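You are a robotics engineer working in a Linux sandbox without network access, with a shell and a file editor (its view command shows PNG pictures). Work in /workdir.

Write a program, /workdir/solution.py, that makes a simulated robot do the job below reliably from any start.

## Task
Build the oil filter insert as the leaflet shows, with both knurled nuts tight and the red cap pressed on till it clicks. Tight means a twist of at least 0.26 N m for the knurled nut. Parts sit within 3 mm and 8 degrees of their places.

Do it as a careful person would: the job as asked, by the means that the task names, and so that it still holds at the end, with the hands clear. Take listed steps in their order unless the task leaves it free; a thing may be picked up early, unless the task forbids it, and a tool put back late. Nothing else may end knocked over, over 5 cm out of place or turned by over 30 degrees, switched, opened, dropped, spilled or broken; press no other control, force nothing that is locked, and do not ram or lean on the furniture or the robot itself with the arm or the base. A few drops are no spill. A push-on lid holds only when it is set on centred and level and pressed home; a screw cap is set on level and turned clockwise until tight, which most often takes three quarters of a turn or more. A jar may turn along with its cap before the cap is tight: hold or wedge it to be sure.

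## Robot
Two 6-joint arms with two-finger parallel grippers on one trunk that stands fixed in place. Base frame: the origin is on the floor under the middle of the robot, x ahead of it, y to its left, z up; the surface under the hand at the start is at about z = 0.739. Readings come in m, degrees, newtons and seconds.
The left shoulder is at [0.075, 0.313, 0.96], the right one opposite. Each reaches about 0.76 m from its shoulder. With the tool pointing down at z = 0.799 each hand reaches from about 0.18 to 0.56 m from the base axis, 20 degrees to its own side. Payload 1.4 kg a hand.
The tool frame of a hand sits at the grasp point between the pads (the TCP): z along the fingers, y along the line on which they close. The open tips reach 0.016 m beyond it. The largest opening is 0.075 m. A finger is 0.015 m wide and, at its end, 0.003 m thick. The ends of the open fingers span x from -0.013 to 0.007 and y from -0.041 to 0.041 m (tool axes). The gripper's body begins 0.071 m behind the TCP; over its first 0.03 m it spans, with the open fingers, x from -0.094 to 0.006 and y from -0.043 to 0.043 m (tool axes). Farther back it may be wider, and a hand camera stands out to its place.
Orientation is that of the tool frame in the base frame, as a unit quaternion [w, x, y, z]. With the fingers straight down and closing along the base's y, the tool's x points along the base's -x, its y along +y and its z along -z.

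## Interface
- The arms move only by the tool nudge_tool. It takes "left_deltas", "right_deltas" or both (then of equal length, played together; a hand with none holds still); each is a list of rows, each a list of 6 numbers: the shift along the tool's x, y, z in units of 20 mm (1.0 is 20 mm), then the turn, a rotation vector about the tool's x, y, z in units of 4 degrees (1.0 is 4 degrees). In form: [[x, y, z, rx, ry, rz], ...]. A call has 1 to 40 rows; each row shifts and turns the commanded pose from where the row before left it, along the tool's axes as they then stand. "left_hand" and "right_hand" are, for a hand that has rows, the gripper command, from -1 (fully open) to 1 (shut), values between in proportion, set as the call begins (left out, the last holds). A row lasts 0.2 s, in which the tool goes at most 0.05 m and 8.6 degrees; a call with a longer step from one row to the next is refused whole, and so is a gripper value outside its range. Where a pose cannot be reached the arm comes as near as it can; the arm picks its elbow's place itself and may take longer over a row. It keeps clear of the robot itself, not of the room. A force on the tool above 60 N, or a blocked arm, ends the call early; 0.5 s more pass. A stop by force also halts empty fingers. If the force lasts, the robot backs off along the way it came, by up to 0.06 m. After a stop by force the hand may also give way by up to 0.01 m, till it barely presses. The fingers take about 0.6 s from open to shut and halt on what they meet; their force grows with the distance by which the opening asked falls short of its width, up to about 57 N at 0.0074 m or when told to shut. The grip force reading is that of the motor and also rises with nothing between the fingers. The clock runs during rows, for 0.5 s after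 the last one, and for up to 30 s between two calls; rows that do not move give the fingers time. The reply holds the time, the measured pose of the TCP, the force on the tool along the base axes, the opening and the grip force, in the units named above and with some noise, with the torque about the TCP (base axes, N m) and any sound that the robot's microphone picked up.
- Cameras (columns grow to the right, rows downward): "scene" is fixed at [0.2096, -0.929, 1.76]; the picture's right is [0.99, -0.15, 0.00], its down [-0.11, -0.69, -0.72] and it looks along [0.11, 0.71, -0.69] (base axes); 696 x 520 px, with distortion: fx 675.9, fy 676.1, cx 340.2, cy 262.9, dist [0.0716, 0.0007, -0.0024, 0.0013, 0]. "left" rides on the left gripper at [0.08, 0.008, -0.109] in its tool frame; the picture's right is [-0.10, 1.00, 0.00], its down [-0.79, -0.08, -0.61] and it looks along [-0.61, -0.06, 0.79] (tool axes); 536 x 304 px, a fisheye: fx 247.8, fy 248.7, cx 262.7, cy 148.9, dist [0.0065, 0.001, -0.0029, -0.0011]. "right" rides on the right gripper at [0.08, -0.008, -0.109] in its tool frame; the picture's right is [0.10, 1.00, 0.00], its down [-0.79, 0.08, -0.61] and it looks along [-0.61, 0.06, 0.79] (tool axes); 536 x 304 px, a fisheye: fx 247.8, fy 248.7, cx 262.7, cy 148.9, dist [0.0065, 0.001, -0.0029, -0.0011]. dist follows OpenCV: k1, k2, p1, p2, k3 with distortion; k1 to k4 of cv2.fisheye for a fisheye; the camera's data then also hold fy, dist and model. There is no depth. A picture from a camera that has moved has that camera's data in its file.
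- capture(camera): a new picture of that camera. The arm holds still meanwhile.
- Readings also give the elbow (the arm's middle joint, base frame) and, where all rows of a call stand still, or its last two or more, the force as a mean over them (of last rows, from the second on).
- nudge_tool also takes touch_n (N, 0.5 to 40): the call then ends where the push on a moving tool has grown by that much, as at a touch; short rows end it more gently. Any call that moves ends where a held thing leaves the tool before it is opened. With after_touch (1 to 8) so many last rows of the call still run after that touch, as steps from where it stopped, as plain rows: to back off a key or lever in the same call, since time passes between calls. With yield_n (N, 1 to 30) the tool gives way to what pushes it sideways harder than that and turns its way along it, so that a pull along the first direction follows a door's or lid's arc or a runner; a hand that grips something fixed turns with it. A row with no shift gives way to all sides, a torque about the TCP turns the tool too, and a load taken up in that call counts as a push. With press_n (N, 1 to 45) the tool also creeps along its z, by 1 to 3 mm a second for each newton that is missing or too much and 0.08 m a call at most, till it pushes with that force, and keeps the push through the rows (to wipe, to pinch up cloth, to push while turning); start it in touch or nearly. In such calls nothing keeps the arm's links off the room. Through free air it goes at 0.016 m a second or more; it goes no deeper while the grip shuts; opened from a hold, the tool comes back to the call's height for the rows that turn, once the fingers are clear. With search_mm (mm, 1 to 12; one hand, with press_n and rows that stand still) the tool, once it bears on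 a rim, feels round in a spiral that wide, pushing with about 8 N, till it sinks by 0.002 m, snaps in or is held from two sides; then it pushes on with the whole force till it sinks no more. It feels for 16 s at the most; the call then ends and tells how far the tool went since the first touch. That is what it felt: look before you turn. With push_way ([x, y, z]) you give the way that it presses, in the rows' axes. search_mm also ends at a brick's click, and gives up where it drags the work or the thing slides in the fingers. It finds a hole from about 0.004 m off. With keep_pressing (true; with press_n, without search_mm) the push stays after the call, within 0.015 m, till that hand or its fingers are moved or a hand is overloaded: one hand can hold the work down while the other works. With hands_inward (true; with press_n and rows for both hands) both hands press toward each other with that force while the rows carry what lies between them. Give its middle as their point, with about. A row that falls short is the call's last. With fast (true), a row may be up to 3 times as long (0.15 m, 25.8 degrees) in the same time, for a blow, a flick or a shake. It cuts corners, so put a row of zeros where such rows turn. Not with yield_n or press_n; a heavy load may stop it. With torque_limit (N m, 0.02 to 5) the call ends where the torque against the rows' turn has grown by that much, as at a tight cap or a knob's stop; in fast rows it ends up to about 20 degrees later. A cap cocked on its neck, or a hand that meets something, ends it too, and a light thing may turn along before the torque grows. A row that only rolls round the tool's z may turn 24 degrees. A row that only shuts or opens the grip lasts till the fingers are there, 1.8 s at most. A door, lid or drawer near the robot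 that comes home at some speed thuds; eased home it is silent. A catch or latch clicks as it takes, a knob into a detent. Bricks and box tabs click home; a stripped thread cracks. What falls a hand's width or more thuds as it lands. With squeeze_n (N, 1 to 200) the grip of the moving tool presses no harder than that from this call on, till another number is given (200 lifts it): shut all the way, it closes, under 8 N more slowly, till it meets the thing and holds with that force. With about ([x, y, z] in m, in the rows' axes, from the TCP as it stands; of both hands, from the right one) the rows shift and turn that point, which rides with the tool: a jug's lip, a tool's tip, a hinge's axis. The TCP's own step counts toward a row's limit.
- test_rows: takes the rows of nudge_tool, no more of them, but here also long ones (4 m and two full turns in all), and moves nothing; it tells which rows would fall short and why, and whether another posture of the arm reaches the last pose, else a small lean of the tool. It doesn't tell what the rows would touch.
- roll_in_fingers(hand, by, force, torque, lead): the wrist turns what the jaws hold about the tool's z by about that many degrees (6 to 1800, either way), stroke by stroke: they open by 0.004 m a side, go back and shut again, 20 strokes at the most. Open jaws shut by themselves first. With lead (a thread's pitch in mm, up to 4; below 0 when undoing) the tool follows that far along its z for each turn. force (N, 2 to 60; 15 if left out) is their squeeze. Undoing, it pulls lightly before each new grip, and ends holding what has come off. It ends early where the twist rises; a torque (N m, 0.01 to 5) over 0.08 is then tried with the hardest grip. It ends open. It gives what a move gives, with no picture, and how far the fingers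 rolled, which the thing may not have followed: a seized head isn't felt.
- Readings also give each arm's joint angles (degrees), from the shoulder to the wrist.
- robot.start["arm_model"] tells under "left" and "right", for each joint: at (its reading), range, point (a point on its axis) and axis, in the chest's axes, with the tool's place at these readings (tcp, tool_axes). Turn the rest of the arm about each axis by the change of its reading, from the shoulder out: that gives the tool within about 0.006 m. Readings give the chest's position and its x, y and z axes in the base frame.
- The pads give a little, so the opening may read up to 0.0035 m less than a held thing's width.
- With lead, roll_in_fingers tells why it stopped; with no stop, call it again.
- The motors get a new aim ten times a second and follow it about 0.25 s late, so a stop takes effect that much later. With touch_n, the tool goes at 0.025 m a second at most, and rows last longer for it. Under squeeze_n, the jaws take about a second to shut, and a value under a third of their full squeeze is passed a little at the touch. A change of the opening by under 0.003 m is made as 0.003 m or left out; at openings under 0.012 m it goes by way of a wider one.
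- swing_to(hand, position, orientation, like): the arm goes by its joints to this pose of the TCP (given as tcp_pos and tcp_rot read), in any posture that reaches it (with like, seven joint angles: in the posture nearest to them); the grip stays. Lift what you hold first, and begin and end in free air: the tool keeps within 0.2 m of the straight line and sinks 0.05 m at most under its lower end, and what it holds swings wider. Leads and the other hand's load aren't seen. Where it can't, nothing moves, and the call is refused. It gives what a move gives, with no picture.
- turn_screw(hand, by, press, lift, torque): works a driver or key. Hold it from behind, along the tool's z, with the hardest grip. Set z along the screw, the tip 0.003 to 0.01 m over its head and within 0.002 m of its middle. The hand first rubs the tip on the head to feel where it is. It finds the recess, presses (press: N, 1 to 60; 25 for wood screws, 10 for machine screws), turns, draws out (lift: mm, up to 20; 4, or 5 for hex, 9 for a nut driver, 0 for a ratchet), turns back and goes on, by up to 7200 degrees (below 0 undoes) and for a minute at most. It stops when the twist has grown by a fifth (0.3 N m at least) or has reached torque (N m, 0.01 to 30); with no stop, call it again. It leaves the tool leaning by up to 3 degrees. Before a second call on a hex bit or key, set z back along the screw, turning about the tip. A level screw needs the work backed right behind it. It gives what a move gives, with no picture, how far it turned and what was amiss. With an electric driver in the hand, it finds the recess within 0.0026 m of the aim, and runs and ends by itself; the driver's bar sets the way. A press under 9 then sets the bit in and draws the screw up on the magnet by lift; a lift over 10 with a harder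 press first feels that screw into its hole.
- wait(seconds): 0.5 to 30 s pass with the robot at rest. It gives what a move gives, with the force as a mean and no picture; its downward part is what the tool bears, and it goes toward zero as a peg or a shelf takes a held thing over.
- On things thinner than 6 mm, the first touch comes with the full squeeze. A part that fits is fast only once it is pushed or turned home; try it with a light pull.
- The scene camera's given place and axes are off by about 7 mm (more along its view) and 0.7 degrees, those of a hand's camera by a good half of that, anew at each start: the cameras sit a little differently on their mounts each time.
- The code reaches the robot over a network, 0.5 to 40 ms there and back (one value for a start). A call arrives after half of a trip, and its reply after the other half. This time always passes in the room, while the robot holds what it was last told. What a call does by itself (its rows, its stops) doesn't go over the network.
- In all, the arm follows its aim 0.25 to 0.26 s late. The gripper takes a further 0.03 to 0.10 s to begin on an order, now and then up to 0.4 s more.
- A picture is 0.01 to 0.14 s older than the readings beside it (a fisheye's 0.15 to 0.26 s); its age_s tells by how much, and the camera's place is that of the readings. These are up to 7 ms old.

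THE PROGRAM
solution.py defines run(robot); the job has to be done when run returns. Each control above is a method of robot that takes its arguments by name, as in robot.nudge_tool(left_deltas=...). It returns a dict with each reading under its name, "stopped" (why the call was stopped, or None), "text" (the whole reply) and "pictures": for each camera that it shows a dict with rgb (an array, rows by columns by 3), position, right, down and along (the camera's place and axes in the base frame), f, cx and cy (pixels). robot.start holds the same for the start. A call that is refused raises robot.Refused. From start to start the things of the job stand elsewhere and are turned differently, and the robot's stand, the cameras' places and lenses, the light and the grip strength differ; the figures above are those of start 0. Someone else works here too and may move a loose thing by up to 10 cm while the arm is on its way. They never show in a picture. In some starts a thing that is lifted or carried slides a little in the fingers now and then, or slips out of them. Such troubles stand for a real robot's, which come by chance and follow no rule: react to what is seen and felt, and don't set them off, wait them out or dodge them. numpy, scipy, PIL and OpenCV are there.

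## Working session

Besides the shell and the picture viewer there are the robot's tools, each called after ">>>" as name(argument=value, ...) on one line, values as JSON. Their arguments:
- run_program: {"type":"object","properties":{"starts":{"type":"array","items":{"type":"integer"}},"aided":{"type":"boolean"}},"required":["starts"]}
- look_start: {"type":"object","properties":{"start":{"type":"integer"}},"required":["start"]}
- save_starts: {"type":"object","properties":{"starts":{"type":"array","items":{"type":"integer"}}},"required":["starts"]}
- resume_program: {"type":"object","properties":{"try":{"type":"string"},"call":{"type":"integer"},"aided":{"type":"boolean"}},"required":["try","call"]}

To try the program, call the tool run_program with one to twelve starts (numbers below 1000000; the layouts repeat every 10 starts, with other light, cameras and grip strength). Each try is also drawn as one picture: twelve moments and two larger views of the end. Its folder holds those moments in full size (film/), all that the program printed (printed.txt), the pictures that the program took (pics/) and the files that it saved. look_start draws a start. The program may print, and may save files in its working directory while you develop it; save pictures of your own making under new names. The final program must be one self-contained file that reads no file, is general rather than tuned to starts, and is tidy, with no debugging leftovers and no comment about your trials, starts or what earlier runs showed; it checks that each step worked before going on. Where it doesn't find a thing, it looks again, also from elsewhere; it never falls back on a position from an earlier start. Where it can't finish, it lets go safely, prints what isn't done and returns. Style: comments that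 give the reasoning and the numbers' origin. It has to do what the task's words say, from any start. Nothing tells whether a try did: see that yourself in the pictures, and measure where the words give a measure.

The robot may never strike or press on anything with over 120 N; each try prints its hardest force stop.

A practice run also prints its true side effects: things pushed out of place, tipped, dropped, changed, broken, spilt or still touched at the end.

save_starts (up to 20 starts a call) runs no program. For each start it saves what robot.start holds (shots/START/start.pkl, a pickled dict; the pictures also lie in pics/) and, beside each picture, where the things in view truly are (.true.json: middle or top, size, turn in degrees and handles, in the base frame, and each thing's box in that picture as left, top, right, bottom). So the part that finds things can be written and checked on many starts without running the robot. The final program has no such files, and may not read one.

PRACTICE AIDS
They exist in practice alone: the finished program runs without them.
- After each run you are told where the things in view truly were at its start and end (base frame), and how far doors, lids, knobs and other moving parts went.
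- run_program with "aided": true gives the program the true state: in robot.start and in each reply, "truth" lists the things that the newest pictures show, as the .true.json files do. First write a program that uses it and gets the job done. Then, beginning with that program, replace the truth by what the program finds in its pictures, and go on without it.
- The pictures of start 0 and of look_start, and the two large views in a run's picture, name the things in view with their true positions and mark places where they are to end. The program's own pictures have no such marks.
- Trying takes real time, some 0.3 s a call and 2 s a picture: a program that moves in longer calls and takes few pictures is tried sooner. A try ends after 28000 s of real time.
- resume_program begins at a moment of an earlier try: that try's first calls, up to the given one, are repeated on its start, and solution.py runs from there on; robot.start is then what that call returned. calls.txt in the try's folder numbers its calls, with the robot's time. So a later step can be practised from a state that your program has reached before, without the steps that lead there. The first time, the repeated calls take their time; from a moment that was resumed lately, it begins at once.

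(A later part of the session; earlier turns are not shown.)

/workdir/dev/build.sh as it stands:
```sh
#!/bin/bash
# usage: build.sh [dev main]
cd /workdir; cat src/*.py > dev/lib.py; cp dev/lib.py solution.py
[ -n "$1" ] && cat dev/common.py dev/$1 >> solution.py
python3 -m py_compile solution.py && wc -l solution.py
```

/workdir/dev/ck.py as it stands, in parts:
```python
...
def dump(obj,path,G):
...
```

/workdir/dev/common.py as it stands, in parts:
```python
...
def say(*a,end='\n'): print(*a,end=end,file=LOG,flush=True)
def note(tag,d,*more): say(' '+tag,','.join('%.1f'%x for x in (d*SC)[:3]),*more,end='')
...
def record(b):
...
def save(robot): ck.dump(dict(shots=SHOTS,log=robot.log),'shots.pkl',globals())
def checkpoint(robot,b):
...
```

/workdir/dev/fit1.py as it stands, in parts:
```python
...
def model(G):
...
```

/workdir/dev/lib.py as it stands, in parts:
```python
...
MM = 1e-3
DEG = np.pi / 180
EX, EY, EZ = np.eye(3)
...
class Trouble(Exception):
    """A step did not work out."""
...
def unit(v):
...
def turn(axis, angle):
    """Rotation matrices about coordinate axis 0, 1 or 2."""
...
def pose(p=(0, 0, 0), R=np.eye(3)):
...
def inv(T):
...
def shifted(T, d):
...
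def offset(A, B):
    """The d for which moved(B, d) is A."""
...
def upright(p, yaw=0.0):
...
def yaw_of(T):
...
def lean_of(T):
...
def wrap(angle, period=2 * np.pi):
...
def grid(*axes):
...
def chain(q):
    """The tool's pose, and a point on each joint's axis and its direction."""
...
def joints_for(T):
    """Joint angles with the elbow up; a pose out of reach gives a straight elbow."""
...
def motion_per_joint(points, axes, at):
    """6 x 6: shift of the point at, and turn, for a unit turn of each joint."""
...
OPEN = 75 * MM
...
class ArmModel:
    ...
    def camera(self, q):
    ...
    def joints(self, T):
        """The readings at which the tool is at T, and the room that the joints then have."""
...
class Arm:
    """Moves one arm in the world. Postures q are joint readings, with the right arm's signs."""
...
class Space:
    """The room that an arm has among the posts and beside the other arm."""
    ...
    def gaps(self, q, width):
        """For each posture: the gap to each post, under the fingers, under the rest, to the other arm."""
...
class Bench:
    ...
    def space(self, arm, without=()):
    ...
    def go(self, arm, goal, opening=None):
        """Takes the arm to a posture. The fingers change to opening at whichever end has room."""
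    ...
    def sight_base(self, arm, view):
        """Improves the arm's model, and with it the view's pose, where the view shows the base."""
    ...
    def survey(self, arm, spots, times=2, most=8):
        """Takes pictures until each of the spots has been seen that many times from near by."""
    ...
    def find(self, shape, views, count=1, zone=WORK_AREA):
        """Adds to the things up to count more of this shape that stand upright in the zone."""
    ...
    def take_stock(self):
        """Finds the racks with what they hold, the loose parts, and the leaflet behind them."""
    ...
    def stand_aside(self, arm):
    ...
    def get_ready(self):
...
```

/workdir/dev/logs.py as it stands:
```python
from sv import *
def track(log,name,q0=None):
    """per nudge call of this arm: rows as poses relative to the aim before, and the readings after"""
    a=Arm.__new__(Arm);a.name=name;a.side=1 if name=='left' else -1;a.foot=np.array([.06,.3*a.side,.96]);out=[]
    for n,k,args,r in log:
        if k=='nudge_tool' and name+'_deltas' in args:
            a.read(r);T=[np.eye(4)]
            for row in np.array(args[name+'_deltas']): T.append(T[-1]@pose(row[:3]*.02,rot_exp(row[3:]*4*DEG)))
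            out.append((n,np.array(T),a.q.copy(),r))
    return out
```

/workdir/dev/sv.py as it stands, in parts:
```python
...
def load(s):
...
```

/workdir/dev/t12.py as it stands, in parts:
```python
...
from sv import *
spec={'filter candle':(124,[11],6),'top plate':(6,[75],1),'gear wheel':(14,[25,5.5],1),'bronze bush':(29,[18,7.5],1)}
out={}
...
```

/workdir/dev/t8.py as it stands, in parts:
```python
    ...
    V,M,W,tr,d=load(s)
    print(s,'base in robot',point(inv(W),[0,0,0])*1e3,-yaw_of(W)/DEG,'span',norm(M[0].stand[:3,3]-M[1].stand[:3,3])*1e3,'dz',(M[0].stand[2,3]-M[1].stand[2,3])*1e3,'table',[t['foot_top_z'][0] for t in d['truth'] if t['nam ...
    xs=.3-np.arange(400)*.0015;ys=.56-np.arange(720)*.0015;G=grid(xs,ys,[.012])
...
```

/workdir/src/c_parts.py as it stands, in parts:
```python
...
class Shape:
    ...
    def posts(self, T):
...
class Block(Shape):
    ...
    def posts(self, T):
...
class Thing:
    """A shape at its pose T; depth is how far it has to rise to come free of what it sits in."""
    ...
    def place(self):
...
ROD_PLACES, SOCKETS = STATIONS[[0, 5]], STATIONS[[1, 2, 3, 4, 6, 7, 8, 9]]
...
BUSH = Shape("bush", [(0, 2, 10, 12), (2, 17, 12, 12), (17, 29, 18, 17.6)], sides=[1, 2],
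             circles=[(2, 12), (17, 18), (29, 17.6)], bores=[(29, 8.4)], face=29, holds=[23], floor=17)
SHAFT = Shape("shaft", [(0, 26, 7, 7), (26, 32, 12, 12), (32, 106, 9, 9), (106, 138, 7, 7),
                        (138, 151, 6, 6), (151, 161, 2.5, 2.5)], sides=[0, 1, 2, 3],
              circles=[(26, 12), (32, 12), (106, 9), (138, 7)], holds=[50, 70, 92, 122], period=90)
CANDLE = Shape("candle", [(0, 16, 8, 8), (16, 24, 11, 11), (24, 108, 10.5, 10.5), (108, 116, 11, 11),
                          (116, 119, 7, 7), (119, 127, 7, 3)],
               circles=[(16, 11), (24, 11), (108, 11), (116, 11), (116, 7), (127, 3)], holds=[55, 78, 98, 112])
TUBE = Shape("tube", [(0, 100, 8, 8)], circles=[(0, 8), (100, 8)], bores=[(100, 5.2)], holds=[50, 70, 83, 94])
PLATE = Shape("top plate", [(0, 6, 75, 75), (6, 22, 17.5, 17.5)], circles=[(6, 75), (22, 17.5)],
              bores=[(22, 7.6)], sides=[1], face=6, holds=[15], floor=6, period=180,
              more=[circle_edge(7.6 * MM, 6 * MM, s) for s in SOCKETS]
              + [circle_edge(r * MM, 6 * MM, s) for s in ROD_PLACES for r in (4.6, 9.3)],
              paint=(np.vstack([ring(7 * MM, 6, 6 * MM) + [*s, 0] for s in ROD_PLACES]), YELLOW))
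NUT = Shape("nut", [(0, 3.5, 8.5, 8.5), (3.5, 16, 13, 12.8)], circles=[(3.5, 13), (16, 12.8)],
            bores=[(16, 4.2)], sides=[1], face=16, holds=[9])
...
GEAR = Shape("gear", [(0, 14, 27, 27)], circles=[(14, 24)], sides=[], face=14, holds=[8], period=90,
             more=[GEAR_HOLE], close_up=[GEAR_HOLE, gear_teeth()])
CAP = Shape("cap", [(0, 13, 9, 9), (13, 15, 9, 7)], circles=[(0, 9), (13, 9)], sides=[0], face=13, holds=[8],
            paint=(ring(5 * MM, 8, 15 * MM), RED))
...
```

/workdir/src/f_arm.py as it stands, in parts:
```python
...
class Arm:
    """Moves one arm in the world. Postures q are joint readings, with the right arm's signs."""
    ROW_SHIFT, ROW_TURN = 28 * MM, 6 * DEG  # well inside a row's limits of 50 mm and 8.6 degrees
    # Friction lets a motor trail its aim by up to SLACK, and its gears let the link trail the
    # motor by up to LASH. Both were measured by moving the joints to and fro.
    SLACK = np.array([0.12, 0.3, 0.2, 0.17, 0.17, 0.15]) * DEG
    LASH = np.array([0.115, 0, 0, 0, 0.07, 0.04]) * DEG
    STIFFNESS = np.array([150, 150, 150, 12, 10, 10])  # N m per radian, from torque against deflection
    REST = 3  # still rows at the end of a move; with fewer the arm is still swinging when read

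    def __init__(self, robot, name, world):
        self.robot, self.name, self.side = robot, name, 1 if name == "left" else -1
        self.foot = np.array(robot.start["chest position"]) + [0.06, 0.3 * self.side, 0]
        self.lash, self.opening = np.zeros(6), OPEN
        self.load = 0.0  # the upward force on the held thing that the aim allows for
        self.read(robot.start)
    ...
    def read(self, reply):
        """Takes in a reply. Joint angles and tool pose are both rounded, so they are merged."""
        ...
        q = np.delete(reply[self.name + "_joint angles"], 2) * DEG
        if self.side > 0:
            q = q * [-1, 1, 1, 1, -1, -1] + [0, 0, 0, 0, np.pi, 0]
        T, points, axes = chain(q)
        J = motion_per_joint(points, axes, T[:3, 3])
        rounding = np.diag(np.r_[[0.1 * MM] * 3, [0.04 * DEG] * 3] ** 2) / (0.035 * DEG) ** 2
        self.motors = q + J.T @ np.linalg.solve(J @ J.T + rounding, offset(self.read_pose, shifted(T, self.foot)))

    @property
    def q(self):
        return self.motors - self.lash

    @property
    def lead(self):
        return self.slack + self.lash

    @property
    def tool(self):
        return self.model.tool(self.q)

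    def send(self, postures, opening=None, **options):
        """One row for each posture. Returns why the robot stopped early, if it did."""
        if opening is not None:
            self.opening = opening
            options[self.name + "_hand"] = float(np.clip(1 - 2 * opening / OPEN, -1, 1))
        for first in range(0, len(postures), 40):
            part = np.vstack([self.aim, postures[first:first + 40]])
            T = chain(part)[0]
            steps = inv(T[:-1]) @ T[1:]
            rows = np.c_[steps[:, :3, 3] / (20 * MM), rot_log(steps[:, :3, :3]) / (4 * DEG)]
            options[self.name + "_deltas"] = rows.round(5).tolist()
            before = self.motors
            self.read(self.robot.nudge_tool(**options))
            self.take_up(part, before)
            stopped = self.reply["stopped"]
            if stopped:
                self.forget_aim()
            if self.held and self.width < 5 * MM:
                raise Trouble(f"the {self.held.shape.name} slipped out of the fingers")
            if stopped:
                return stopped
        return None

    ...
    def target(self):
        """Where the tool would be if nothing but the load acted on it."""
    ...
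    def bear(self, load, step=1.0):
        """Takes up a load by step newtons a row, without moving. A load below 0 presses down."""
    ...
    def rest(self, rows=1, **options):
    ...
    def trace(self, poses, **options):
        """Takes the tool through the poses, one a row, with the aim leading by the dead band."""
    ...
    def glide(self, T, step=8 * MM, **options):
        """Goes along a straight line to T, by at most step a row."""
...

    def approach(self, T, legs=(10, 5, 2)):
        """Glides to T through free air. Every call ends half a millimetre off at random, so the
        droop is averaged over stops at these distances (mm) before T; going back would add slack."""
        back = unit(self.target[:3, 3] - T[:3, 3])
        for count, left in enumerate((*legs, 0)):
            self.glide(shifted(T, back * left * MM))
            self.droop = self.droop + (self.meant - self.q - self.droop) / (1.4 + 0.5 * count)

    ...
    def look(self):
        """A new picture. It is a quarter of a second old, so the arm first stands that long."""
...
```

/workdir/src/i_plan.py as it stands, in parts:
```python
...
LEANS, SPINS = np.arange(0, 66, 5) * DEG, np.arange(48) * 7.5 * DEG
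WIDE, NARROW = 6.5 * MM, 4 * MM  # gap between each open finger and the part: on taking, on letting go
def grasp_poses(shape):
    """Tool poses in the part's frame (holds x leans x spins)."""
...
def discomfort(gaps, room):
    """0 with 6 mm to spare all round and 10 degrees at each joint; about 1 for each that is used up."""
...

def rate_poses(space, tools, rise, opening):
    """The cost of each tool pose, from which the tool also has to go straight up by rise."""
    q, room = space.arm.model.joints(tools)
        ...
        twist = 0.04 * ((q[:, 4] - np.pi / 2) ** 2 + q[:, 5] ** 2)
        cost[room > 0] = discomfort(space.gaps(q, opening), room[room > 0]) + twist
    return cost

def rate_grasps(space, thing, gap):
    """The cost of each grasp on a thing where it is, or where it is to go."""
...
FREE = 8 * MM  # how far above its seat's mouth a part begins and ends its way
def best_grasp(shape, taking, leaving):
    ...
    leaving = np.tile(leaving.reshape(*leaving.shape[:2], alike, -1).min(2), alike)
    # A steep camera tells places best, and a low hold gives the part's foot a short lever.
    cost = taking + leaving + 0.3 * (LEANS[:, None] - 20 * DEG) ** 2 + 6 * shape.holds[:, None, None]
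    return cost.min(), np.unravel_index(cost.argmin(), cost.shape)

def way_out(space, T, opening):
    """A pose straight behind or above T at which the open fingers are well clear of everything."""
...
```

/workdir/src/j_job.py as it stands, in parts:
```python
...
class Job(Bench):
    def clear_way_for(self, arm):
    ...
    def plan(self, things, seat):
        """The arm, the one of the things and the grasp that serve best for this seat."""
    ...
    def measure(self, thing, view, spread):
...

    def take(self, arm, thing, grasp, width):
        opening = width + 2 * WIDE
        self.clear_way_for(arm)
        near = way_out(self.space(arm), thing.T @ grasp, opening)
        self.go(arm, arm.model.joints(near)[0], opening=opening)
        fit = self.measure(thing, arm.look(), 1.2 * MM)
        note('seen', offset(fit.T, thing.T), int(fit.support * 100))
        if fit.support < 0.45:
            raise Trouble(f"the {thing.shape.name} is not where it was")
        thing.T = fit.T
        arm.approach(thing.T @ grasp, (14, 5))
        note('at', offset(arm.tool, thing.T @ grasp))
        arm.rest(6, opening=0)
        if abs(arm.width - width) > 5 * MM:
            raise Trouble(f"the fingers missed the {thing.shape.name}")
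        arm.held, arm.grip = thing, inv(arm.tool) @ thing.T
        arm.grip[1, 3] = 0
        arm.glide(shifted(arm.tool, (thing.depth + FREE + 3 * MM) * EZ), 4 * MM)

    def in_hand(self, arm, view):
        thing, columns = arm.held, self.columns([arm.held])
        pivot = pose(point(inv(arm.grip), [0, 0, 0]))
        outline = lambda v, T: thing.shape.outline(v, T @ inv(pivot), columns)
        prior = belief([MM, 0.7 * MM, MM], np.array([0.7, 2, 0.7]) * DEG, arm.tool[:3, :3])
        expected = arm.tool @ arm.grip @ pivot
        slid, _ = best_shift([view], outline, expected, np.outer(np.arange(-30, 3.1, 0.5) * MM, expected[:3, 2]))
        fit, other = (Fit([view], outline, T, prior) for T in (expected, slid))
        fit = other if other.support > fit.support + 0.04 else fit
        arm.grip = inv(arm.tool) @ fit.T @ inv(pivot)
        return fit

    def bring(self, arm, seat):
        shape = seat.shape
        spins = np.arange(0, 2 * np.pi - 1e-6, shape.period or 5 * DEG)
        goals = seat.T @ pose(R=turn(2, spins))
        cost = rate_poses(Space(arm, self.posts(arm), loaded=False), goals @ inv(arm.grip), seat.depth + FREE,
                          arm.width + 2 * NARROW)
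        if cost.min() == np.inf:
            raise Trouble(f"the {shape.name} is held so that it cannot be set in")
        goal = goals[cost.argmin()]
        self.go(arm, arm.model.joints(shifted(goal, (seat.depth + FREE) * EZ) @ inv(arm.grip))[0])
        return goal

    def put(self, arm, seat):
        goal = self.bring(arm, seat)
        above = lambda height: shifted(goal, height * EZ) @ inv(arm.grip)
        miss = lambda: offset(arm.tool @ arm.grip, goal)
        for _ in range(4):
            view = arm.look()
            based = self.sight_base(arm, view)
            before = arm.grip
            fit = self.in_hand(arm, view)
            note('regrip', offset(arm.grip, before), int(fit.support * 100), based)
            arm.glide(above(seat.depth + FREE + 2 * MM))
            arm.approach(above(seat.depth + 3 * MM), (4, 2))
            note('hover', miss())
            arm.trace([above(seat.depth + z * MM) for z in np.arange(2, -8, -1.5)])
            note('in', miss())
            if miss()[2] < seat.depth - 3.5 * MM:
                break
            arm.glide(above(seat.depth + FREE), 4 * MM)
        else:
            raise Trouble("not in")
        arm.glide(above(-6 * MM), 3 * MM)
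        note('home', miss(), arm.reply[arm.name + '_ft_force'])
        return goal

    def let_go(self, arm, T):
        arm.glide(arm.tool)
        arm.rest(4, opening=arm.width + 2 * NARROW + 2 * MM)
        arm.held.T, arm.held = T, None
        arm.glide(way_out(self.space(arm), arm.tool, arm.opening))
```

```bash
cd /workdir; cut -c1-330 runs/021_start4/log.txt | sed "s/, '', '')//; s/'//g"
```

```text
 seen 1.5,-0.2,0.1 84 at 0.1,-0.2,0.3 regrip -1.2,0.3,1.3 77 False hover -0.5,-1.2,13.0 in 1.2,0.4,7.4 regrip -0.4,0.0,0.6 84 False hover -0.9,-0.5,11.1 in 1.3,0.6,7.1 regrip -0.2,0.1,0.3 82 False hover 0.7,-0.2,14.4 in 1.4,1.5,2.7 home 0.8,1.4,0.2 [3.0, 1.9, 2.6]
(z 152.2, [3.0, 1.9, 2.6], [-0.06, 0.16, 0.0] [([0.473, -0.064, 0.898], 0, 109.0)]
13 532 (z 147.2, [-1.0, -1.5, -0.7], [-0.13, -0.08, 0.06]
14 536 (z 147.1, [-1.6, -0.7, 1.0], [-0.39, 0.4, 0.09]
15 540 (z 148.2, [-0.4, -1.3, -0.3], [-0.3, 0.22, 0.04]
16 544 (z 147.6, [-1.4, -1.8, -0.2], [-0.39, 0.16, 0.06]
17 548 (z 147.6, [-0.9, -2.1, 0.3], [-0.21, 0.14, 0.09]
tight 550 [([0.473, -0.064, 0.89], 0, 120.0)]
(z 148.7, [-1.0, 0.6, 0.3], [-0.02, 0.01, -0.03]
0 [ 0.41  0.39 -0.25  0.21 -0.19 -0.21] [ 0.03 -0.58 -1.55 -1.27 -0.1  -0.2 ] 4.433011536486605
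1 [-0.01  1.66 -0.2   0.16 -0.21 -0.19] [-0.12  1.16 -0.07 -0.73  0.18 -0.15] 40.09017572314996
2 [ 0.06  0.22  0.8   0.52 -0.05  0.26] [0.38 1.92 2.32 1.28 0.04 0.14] 165.49705275340418
3 [-0.03 -0.28  0.86  6.02 -0.25  0.3 ] [ 0.16  0.36  1.78  1.73 -0.04  0.28] 16.45728056035112
4 [ 0.03  0.02  0.01 -0.1   1.67 -0.11] [-0.12  0.44  0.73  0.52  0.27  0.09] 9.260816458767856
5 [ 0.12  0.04  0.14 -0.28  0.03  0.5 ] [-0.26 -0.57 -1.2  -0.87  0.06 -0.13] -14.645006571864288
2 -1.8 (z 145.7, [2.0, 0.5, 0.0], [-0.02, 0.03, 0.03] 
4 -3.7 (z 147.0, [2.3, 1.6, 0.1], [-0.01, -0.01, 0.03] [([0.473, -0.064, 0.89], 0, 120.0)]
6 -6.0 (z 146.7, [2.6, 1.1, -0.4], [0.01, -0.01, 0.02] 
8 -7.9 (z 147.0, [0.9, 0.3, 0.8], [0.02, 0.0, 0.04] [([0.473, -0.064, 0.89], 0, 120.0)]
10 -9.9 (z 146.8, [2.2, 0.9, 0.1], [0.0, 0.01, 0.03] 
12 -11.8 (z 146.6, [0.5, 0.0, -0.4], [0.02, 0.06, 0.02] [([0.473, -0.064, 0.89], 0, 120.0)]
14 -14.0 (z 146.5, [2.3, 0.3, 1.0], [0.01, 0.04, -0.03] 
16 -15.9 (z 146.5, [0.6, -0.1, -0.6], [0.04, 0.0, 0.01] [([0.473, -0.064, 0.89], 0, 120.0)]
18 -17.8 (z 146.4, [2.1, 0.9, 0.6], [0.01, 0.03, 0.01] 
20 -19.7 (z 145.9, [2.8, 0.1, 0.2], [0.01, -0.01, 0.03] [([0.473, -0.064, 0.89], 0, 120.0)]
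22 -21.9 (z 146.4, [1.1, 1.0, 0.2], [0.0, 0.01, 0.0] 
24 -23.7 (z 146.6, [1.1, 0.3, -0.3], [-0.01, 0.01, 0.05] [([0.473, -0.064, 0.89], 0, 120.0)]
 seen 0.6,-0.5,-0.3 85 at -0.1,-0.9,0.6
600 left 25.0 90.0 0.0526
[ 0.45  0.08 15.13  0.23  0.01 -0.05] [([0.477, -0.004, 0.842], 0, -81.0), ([0.477, -0.004, 0.922], 0, -94.0)]
[ 0.92 -0.42 10.49 -0.24 -0.53  0.18] (z 174.5, [2.0, -1.6, 0.4], [-0.04, 0.04, -0.04] [([0.477, -0.004, 0.842], 1, -81.0), ([0.477, -0.005, 0.917], 0, -94.0)]
20 (z 169.5, [-2.5, 1.4, -3.3], [-0.02, 0.0, -0.04] [([0.477, -0.004, 0.842], 0, -81.0), ([0.476, -0.004, 0.912], 0, -74.0)]
-20 (z 169.5, [-0.8, -0.4, -1.4], [0.0, 0.02, 0.01] [([0.477, -0.005, 0.842], 0, -114.0), ([0.477, -0.005, 0.913], 0, -114.0)]
45 (z 169.0, [-1.7, 3.2, -3.9], [-0.04, -0.03, 0.02] [([0.476, -0.005, 0.842], 0, -56.0), ([0.476, -0.005, 0.913], 0, -49.0)]
-45 (z 169.9, [-3.2, 0.0, 0.9], [-0.07, 0.0, 0.09] [([0.477, -0.004, 0.851], 0, -143.0), ([0.477, -0.005, 0.914], 1, -138.0)]
0 (z 169.1, [-1.0, 1.9, -3.0], [-0.07, -0.02, -0.02] [([0.476, -0.004, 0.842], 0, -101.0), ([0.476, -0.004, 0.913], 1, -94.0)]
(z 163.4, [1.0, 1.0, -2.2], [0.01, 0.07, -0.02] [([0.476, -0.004, 0.842], 0, -100.0), ([0.476, -0.004, 0.907], 1, -94.0)]
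[([0.476, -0.004, 0.842], 0, -96.0), ([0.476, -0.005, 0.906], 0, -96.0)]
 seen 0.7,-0.3,-0.1 89 at 0.5,-1.1,-0.2
637 left 25.0 5.0 0.0166
[-0.55  0.58  9.47  0.18  0.28  0.08] [([0.476, -0.004, 0.931], 1, -159.0)]
[0.16 0.27 1.71 0.08 0.09 0.05] (z 179.7, [2.7, -0.8, -0.2], [0.02, 0.03, -0.02] [([0.476, -0.005, 0.923], 1, -159.0)]
3 [-0.33  0.67  0.19  0.07  0.01 -0.03] (z 178.2, [1.9, -1.8, 1.8], [0.04, 0.0, 0.06] [0.21 0.64 0.08 0.97 0.22 0.18] [ 0.12  0.93  1.08  0.69 -0.01  0.05] [([0.476, -0.004, 0.922], 1, -159.0)]
6 [-0.48  0.77 -0.16  0.13  0.1  -0.03] (z 177.8, [2.1, -1.2, 3.7], [0.01, -0.03, -0.01] [0.24 1.11 0.57 1.72 0.26 0.19] [-0.12  1.9   1.67  0.8   0.04 -0.03] [([0.476, -0.004, 0.922], 1, -159.0)]
10 [-0.91  1.04 -0.91  0.25  0.3  -0.03] (z 177.1, [-3.1, 1.4, 3.3], [-0.05, -0.09, 0.02] [0.22 1.71 1.22 2.65 0.23 0.19] [ 0.33  1.64  0.4  -0.51 -0.12  0.05] [([0.476, -0.004, 0.922], 1, -159.0)]
14 [-1.15  1.2  -1.37  0.46  0.63 -0.03] (z 176.6, [1.2, -1.7, 6.0], [-0.03, -0.12, -0.01] [0.14 1.98 2.55 3.05 0.16 0.17] [ 0.36  3.11  2.35  0.9  -0.11 -0.  ] [([0.476, -0.004, 0.922], 1, -159.0)]
18 [-1.62  1.6  -1.84  0.46  0.54 -0.13] (z 176.2, [1.8, -1.1, 8.3], [-0.02, -0.09, 0.01] [0.17 3.08 2.28 4.64 0.16 0.07] [-0.09  4.21  3.06  1.03  0.02 -0.01] [([0.476, -0.004, 0.922], 1, -159.0)]
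23 [-2.82  1.95 -2.56  0.49  0.77 -0.2 ] (z 175.4, [1.1, -0.4, 10.3], [-0.06, -0.13, 0.02] [0.19 4.13 2.59 6.02 0.03 0.04] [-0.18  5.21  3.51  0.94  0.02 -0.  ] [([0.476, -0.004, 0.922], 1, -159.0)]
28 [-3.05  1.9  -4.43  0.65  1.11 -0.31] (z 173.6, [-1.3, 0.3, 11.8], [-0.09, -0.38, 0.01], , {heard: snap}) [ 0.06  4.61  3.66  7.02 -0.06 -0.05] [ 0.25  6.1   3.65  0.66 -0.02 -0.02] [([0.476, -0.004, 0.921], 1, -159.0)]
[([0.476, -0.004, 0.921], 0, -159.0)]
```

```bash
cd /workdir/dev; TR=candle python3 show.py 017_start5 315 | sed 's/filter candle//g; s/foot_top_z//g' | cut -c1-900; cp ../tmp/m.png ../tmp/a.png;  TR=candle python3 show.py 017_start2 191 | sed 's/filter candle//g; s/foot_top_z//g'| cut -c1-900; python3 -c "
import cv2,numpy as np
a=cv2.imread('../tmp/a.png');b=cv2.imread('../tmp/m.png');w=a.shape[1]//2;cv2.imwrite('../tmp/m.png',np.hstack([a[:,:w],b[:,:w]]))"
```

```text
[105, 112, 115, 126, 129, 136, 139, 150, 154, 161, 164, 175, 180, 187, 190, 201, 205, 212, 215, 226, 230, 237, 240, 251, 254, 261, 264, 275, 280, 287, 290, 301, 305, 312, 315, 323, 331, 339, 347]
315 [('', [0.598, 0.032, 0.825], -128.0, {'tilt': 0, '': [0.761, 0.888]}), ('', [0.578, 0.063, 0.825], -98.0, {'tilt': 0, '': [0.761, 0.888]}), ('', [0.596, -0.005, 0.825], -72.0, {'tilt': 0, '': [0.761, 0.888]}), ('', [0.501, -0.03, 0.825], -37.0, {'tilt': 0, '': [0.761, 0.888]}), ('', [0.482, 0.034, 0.848], -89.0, {'tilt': 2, '': [0.784, 0.912]}), ('', [0.431, -0.148, 0.809], -101.0, {'tilt': 0, '': [0.745, 0.872]}), ('', [0.572, -0.033, 0.825], -94.0, {'tilt': 0, '': [0.761, 0.888]}), ('', [0.507, 0.067, 0.825], -95.0, {'tilt': 0, '': [0.761, 0.888]})]
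[108, 115, 118, 129, 132, 139, 142, 153, 156, 163, 166, 177, 181, 188, 191, 199, 207, 215, 223]
191 [('', [0.451, 0.286, 0.804], -97.0, {'tilt': 0, '': [0.741, 0.868]}), ('', [0.506, 0.279, 0.804], -97.0, {'tilt': 0, '': [0.741, 0.868]}), ('', [0.444, 0.23, 0.804], -97.0, {'tilt': 0, '': [0.741, 0.868]}), ('', [0.5, 0.224, 0.804], -97.0, {'tilt': 0, '': [0.741, 0.868]}), ('', [0.62, 0.088, 0.82], -83.0, {'tilt': 0, '': [0.757, 0.884]}), ('', [0.618, 0.046, 0.839], -69.0, {'tilt': 1, '': [0.776, 0.903]}), ('', [0.499, -0.161, 0.804], -82.0, {'tilt': 0, '': [0.741, 0.868]}), ('', [0.554, -0.154, 0.804], -82.0, {'tilt': 0, '': [0.741, 0.868]})]
```

View /workdir/tmp/m.png

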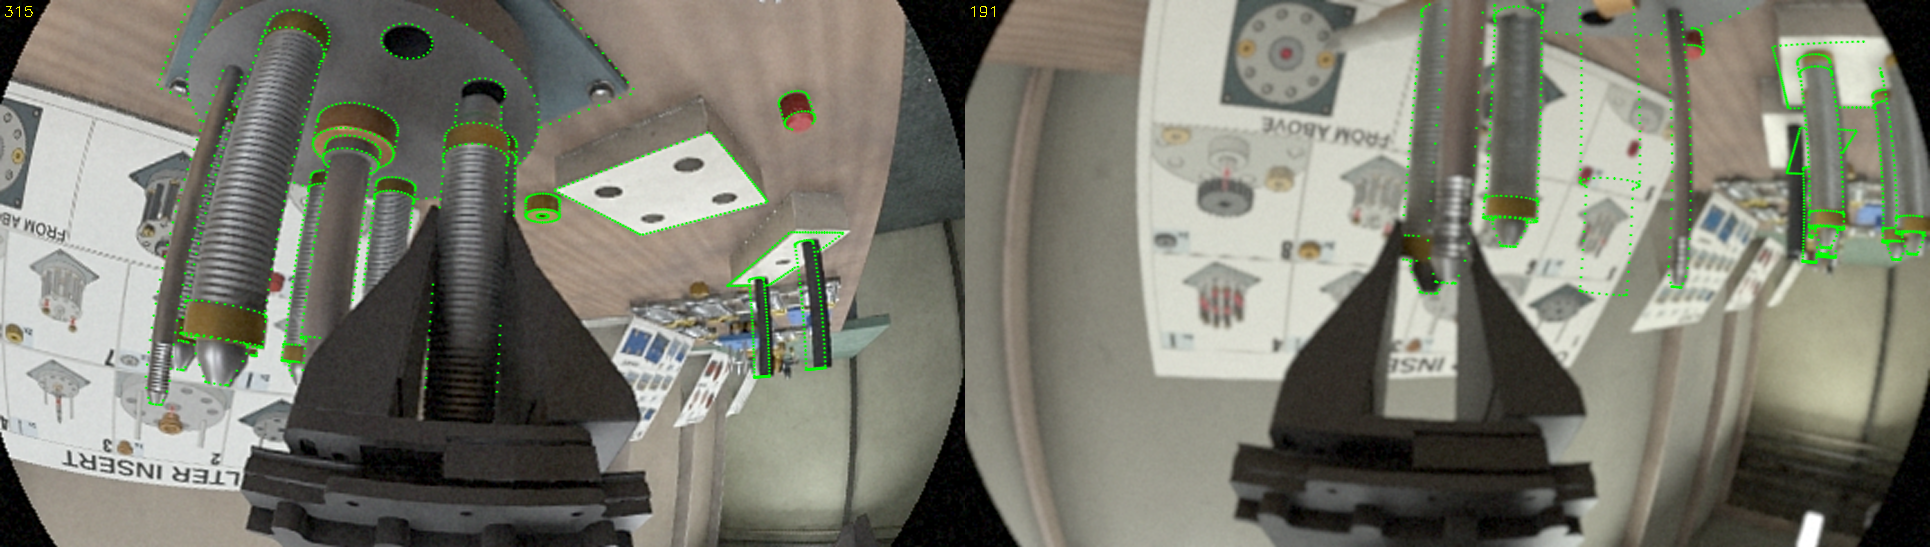

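```bash
cd /workdir/dev; cat > t32.py <<'E'
from logs import *
import sys,collections
Arm.lash=np.zeros(6);R=collections.defaultdict(list)
for run in sys.argv[1:]:
  d=ck.load('../runs/%s/shots.pkl'%run,vars(lib));held={s['n']-2:s['things'][s['k']][0].name for s in d['shots'] if s['k'] is not None};free={s['n']-2 for s in d['shots'] if s['k'] is None}
  for h in('left','right'):
    tr=track(d['log'],h);aim=chain(tr[0][2])[0];E={}
    for n,T,q,r in tr[1:]:
        aim=aim@T[-1]
        if r['stopped']: aim=chain(q)[0]
        Tt,p,ax=chain(q);E[n]=(joints_for(aim)-q)[3],motion_per_joint(p,ax,Tt[:3,3])[2,3]/10,r[h+'_mean force'][2] if h+'_mean force' in r else 0
    for n,name in held.items():
        if n in E and n-3 in held and n+6 in E and n-8 in E:
            e=np.mean([E[k] for k in(n,n+3,n+4,n+5,n+6)],0);e0=np.mean([E[k] for k in(n-5,n-6,n-7)],0) if n-7 in E else 0
            R[name].append(((e[0]-e0[0])/e[1],e0[2]-e[2],e[1]))
        elif n in E and n-3 in held and all(k in E for k in(n+3,n+4,n+5,n-5,n-6,n-7)):
            e=np.mean([E[k] for k in(n,n+3,n+4,n+5)],0);e0=np.mean([E[k] for k in(n-5,n-6,n-7)],0);R[name].append(((e[0]-e0[0])/e[1],e0[2]-e[2],e[1]))
for k,v in R.items(): v=np.array(v);print(k,len(v),'j4 %.2f'%np.average(v[:,0],weights=v[:,2]**2),'force %.2f'%v[:,1].mean(),v[:6,0],v[:6,1])
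E
python3 t32.py 017_start{2,3,4,5,6} 021_start4 020_start4 2>&1 | tail -12
```

```text
Traceback (most recent call last):
  File "/workdir/dev/t32.py", line 7, in <module>
    tr=track(d['log'],h);aim=chain(tr[0][2])[0];E={}
                                   ~~^^^
IndexError: list index out of range
```

```bash
cd /workdir/dev; python3 t32.py 017_start{2,3,4,5,6} 021_start4 2>&1 | tail -12
```

```text
bush 4 j4 1.25 force 2.41 [-0.6   1.87 -0.76  3.53] [3.09 2.14 2.01 2.42]
shaft 5 j4 2.17 force 3.08 [0.56 2.88 2.38 2.56 2.43] [3.31 3.08 2.52 3.43 3.03]
candle 32 j4 0.86 force 1.61 [ 0.84  0.56  1.11 -1.63  0.54  0.76] [0.85 2.7  0.9  1.82 2.26 1.78]
tube 6 j4 1.16 force 1.87 [-2.66  0.37  1.61  1.44  1.22  1.06] [1.59 1.3  1.94 1.53 2.72 2.14]
top plate 3 j4 3.51 force 4.34 [4.71 0.78 2.81] [6.23 3.1  3.68]
gear 1 j4 0.98 force 4.21 [0.98] [4.21]
cap 1 j4 -1.25 force 1.70 [-1.25] [1.7]
nut 1 j4 -9.15 force 2.29 [-9.15] [2.29]
```

```bash
cd /workdir; python3 - <<'E'
import re
def sub(f,a,b,n=1):
    s=open(f).read();assert a in s,(f,a);open(f,'w').write(s.replace(a,b) if n==0 else s.replace(a,b,n))
sub('src/f_arm.py',"[150, 150, 150, 12, 10, 10]","[80, 80, 80, 10, 10, 10]")
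sub('src/i_plan.py',"def rate_poses(space, tools, rise, opening):","def rate_poses(space, tools, rise, opening, leeway=0.0):")
sub('src/i_plan.py',"discomfort(space.gaps(q, opening), room","discomfort(space.gaps(q, opening) + leeway, room")
sub('src/i_plan.py','''    # A steep camera tells places best, and a low hold gives the part's foot a short lever.
    cost = taking + leaving + 0.3 * (LEANS[:, None] - 20 * DEG) ** 2 + 6 * shape.holds[:, None, None]
''','''    # A steep hand sees the part's foot and hardly sags. A low hold gives that foot a short
    # lever, and leaves a part that slides some length to slide on.
    holds = shape.holds[:, None, None]
    cost = taking + leaving + (LEANS[:, None] - 15 * DEG) ** 2 + 4 * holds + 0.2 * (holds > shape.height - 20 * MM)
''')
s=open('src/c_parts.py').read()
s+='''WEIGHTS = {BUSH: 1.2, SHAFT: 2.4, CANDLE: 0.8, TUBE: 0.9, PLATE: 3.0, NUT: 0.5, GEAR: 1.9, CAP: 0.0}  # newtons
SEATS = [  # in the leaflet's order: shape, place, height of its foot and depth in mm; the far candles first
    Thing(shape, upright([*place, z * MM]), depth * MM) for shape, places, z, depth in [
        (BUSH, [(0, 0)], 23, 17), (SHAFT, [(0, 0)], 26, 26), (CANDLE, SOCKETS[np.argsort(-SOCKETS[:, 0])], 24, 16),
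        (TUBE, ROD_PLACES, 40, 122), (PLATE, [(0, 0)], 140, 47), (NUT, ROD_PLACES, 152.3, 9.7),
        (GEAR, [(0, 0)], 162.5, 24.5), (CAP, [(0, 0)], 178, 9)] for place in places]
'''
open('src/c_parts.py','w').write(s)
s=open('src/j_job.py').read()
a=s.index("    def take(");b=s.index("    def in_hand(");c=s.index("    def bring(")
s=s[:a]+'''    def take(self, arm, thing, grasp, width):
        opening = width + 2 * WIDE
        self.clear_way_for(arm)
        near = way_out(self.space(arm), thing.T @ grasp, opening)
        self.go(arm, arm.model.joints(near)[0], opening=opening)
        fit = self.measure(thing, arm.look(), 1.2 * MM)
        note('seen', offset(fit.T, thing.T), int(fit.support * 100))
        if fit.support < 0.45:
            raise Trouble(f"the {thing.shape.name} is not where it was")
        thing.T = fit.T
        arm.approach(thing.T @ grasp, (14, 5))
        note('at', offset(arm.tool, thing.T @ grasp))
        arm.rest(6, opening=0)
        if abs(arm.width + 1.2 * MM - width) > 3 * MM:
            raise Trouble(f"the fingers missed the {thing.shape.name}")
        arm.held, arm.grip = thing, inv(arm.tool) @ thing.T
        arm.grip[1, 3] = 0
        arm.bear(WEIGHTS[thing.shape])
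        self.lift(arm, thing.place[2] + thing.depth + FREE)

    def lift(self, arm, level):
        """Raises the held thing straight up to a level, which a picture has to confirm."""
        for _ in range(3):
            arm.glide(shifted(arm.target, (level + 3 * MM - arm.carried[2, 3]) * EZ), 4 * MM)
            before = arm.grip
            fit = self.in_hand(arm, arm.look())
            note('grip', offset(arm.grip, before), int(fit.support * 100))
            if arm.carried[2, 3] > level - 3 * MM:
                return
        raise Trouble(f"the {arm.held.shape.name} does not come free")

'''+s[b:c]+'''    def bring(self, arm, seat):
        shape = seat.shape
        spins = np.arange(0, 2 * np.pi - 1e-6, shape.period or 5 * DEG)
        goals = seat.T @ pose(R=turn(2, spins))
        cost = rate_poses(Space(arm, self.posts(arm), loaded=False), goals @ inv(arm.grip), seat.depth + FREE,
                          arm.width + 2 * NARROW, 3 * MM)
        if cost.min() == np.inf:
            raise Trouble(f"the {shape.name} is held so that it cannot be set in")
        goal = goals[cost.argmin()]
        self.go(arm, arm.model.joints(shifted(goal, (seat.depth + FREE + 4 * MM) * EZ) @ inv(arm.grip))[0])
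        return goal

    def put(self, arm, seat):
        goal = self.bring(arm, seat)
        for ahead in (0, 0, -2, 2):
            view = arm.look()
            based = self.sight_base(arm, view)
            before = arm.grip
            fit = self.in_hand(arm, view)
            note('regrip', offset(arm.grip, before), int(fit.support * 100), based)
            # A single picture tells least how far the part's foot is from the camera.
            aim = shifted(goal, ahead * MM * unit(arm.tool[:3, 2] * [1, 1, 0]) + INJECT())
            if self.lower(arm, aim, seat.depth):
                return goal
            arm.glide(shifted(goal, (seat.depth + FREE + 2 * MM) * EZ) @ inv(arm.grip), 4 * MM)
        raise Trouble(f"the {seat.shape.name} does not go in")

    def lower(self, arm, goal, depth):
        """Lets the held thing down to goal, a few millimetres at a time, and tells if it got there."""
        above = lambda height: shifted(goal, height * EZ) @ inv(arm.grip)
        level = lambda: arm.carried[2, 3] - goal[2, 3]
        arm.approach(above(depth + 3 * MM), (7, 4, 2), EZ)
        note('hover', offset(arm.carried, goal))
        weight, push = arm.load, 1.5
        for _ in range(16):
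            aimed = max(level() - max(9 * MM, (depth - level()) / 2), -3 * MM)
            arm.trace([above(z) for z in np.linspace(level() - MM, aimed, 7)])
            if level() > max(aimed + 4 * MM, 1.5 * MM):
                # It has caught. Pushed lightly, it is led round in a spiral till it finds its way.
                caught = level()
                note('caught', offset(arm.carried, goal))
                arm.glide(above(caught - 1.5 * MM))
                arm.bear(weight - push)
                arm.trace(shifted(above(caught - 1.5 * MM), SPIRAL))
                note('spun', offset(arm.carried, goal))
                arm.load = weight
                arm.glide(above(level() - MM), 3 * MM)
                push = 1.5 if level() < caught - 1.5 * MM else 2 * push
                if push > (3 if caught > depth - 2 * MM else 12):
                    return False
            if level() < 1.5 * MM:
                note('home', offset(arm.carried, goal))
                return True
        return False

    def let_go(self, arm, T):
        """The seat takes over the weight first, or the soft wrist would spring up."""
        arm.glide(shifted(arm.target, (arm.tool[2, 3] - arm.target[2, 3]) * EZ))
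        arm.bear(-4)
        note('pressed', offset(arm.carried, T))
        arm.bear(0)
        before = arm.tool
        arm.rest(4, opening=arm.width + 2 * NARROW + 2 * MM)
        note('sprang', offset(arm.tool, before))
        arm.held.T, arm.held = T, None
        self.back_out(arm)

    def back_out(self, arm):
        arm.glide(way_out(self.space(arm), arm.tool, arm.opening))

    def strokes(self, nut):
        """The arm that turns the nut best, its grasp, and the headings at which a stroke starts and ends."""
        order, options = np.argsort(-wrap(SPINS)), []
        for arm in self.arms:
            cost = rate_grasps(Space(arm, self.posts(arm, [nut])), nut, NARROW + MM)[0]
            for lean, grasp, row in zip(LEANS, grasp_poses(NUT)[0, :, 0], cost):
                for fits, run in itertools.groupby(order, lambda k: row[k] < 0.7):
                    run = wrap(SPINS[list(run)])
                    half = min(np.ptp(run) / 2, 66 * DEG)
                    if fits and half > 10 * DEG:
                        options.append((half - 0.4 * lean, arm, grasp, run.mean() + half, run.mean() - half))
        if not options:
            raise Trouble("no hand can turn the nut")
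        return max(options, key=lambda option: option[0])[1:]

    def tighten(self, nut):
        nut.T, nut.depth = upright([*nut.place[:2], 147.5 * MM]), 0
        arm, grasp, first, last = self.strokes(nut)
        at = lambda heading: upright(nut.place, heading) @ grasp
        arc = lambda a, b, step: at(np.linspace(a, b, int(abs(a - b) / step) + 2)[1:])
        twist = lambda: arm.reply[arm.name + "_ft_torque"][2]
        opening = 2 * (NUT.radius + NARROW + MM)
        self.clear_way_for(arm)
        self.go(arm, arm.model.joints(way_out(self.space(arm), at(first), opening))[0], opening)
        arm.approach(at(first), (14, 5))
        say('\\n  stroke', arm.name, round(180 - lean_of(grasp) / DEG), round(first / DEG), round(last / DEG), end='')
        turned = 0
        while turned < 11 * 2 * np.pi:
            arm.rest(4, opening=0)
            stopped = arm.trace(arc(first, last, 6 * DEG if turned < 6 * 2 * np.pi else 3 * DEG), torque_limit=0.2)
            heading = yaw_of(arm.tool @ inv(grasp))
            turned += first - heading
            say(' %.2f' % twist(), end='')
            if stopped:
                say('\\n  turns %.2f' % (turned / 2 / np.pi), arm.robot.n, stopped, arm.reply.get('heard'))
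                for more in np.arange(1, 12) * 1.5 * DEG:
                    arm.trace([at(heading - more)])
                    say(' %.1f/%.2f' % ((heading - yaw_of(arm.tool @ inv(grasp))) / DEG, twist()), arm.reply.get('heard') or '', end='')
                    if twist() > 0.55:
                        break
                tight = twist() > 0.55
                arm.glide(arm.tool)
                if tight:
                    arm.rest(4, opening=opening)
                    return self.back_out(arm)
            arm.rest(3, opening=opening)
            arm.trace(arc(yaw_of(arm.target @ inv(grasp)), first, 6 * DEG))
            arm.droop = (arm.droop + arm.meant - arm.q) / 2
        raise Trouble("the nut does not get tight")

    def click_on(self, arm):
        for force in range(6, 45, 3):
            arm.bear(-force)
            if arm.reply.get("heard"):
                break
        say(' click', force, arm.reply.get("heard"), arm.reply[arm.name + '_ft_force'], (arm.carried[:3, 3] * 1e3).round(1), end='')
        arm.bear(0, 3)


SPIRAL = np.array([turn(2, 17 * t)[:, 0] * min(t, 8 * (1 - t)) * 6 * MM for t in np.linspace(0, 1, 36)])
'''
open('src/j_job.py','w').write(s)
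sub('src/f_arm.py',"def approach(self, T, legs=(10, 5, 2)):","def approach(self, T, legs, back=None):")
sub('src/f_arm.py',"back = unit(self.target[:3, 3] - T[:3, 3])","back = unit(self.target[:3, 3] - T[:3, 3]) if back is None else back")
sub('src/f_arm.py','''    def send(self''','''    @property
    def carried(self):
        return self.tool @ self.grip

    def send(self''')
open('dev/main_a.py','w').write('''IRNG=np.random.default_rng(1);INJ=[0]
def INJECT():
    if not INJ[0]: return np.zeros(3)
    INJ[0]=0;d=turn(2,IRNG.uniform(0,7))[:,0]*3*MM;note('INJ',np.r_[d,0,0,0]);return d
def run(robot):
    robot=Rec(robot);b=Job(robot);b.get_ready();b.take_stock();ck.dump(b.__dict__,'ck%d.pkl'%robot.n,globals());record(b);done=[]
    try:
      for seat in SEATS:
       for attempt in range(3):
        arm,th,g,w=b.plan([t for t in b.things if t.shape is seat.shape and t not in done],seat)
        say(robot.n,th.shape.name[:5],arm.name[0],'%.0f/%.0f'%(180-lean_of(g)/DEG,g[2,3]*1e3),end='');INJ[0]=th.shape in(CANDLE,TUBE,NUT) and len(done)%2
        try:
            b.take(arm,th,g,w);T=b.put(arm,seat)
            if th.shape is CAP: b.click_on(arm)
            b.let_go(arm,T);done.append(th);arm.look()
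            if th.shape is NUT: checkpoint(robot,b);b.tighten(th)
            checkpoint(robot,b);say();break
        except Trouble as e:
            say(' TROUBLE',robot.n,e);checkpoint(robot,b);arm.look()
            if arm.held and arm.width>5*MM or th in done: return
            arm.held=None;arm.load=0;b.things.remove(th);c=arm.tool[:3,3];arm.glide(shifted(arm.tool,.02*EZ));arm.rest(4,opening=OPEN);b.views=[]
            side=np.arange(-.14,.15,.04);b.survey(arm,grid(c[0]+side,c[1]+side,[.015]),3);b.stand_aside(arm);checkpoint(robot,b)
            say('  truth',[(t['centre'],t.get('tilt')) for t in robot.capture(camera='scene')['truth'] if th.shape.name.split()[-1] in t['name']])
            if not th.shape.face or not b.find(th.shape,b.views,1,(c[:2]-.15,c[:2]+.15)):
                say('  not found')
                if th.shape in(TUBE,PLATE,SHAFT): return
                break
    finally: save(robot)
''')
E
dev/build.sh main_a.py
```

```text
1630 solution.py
```

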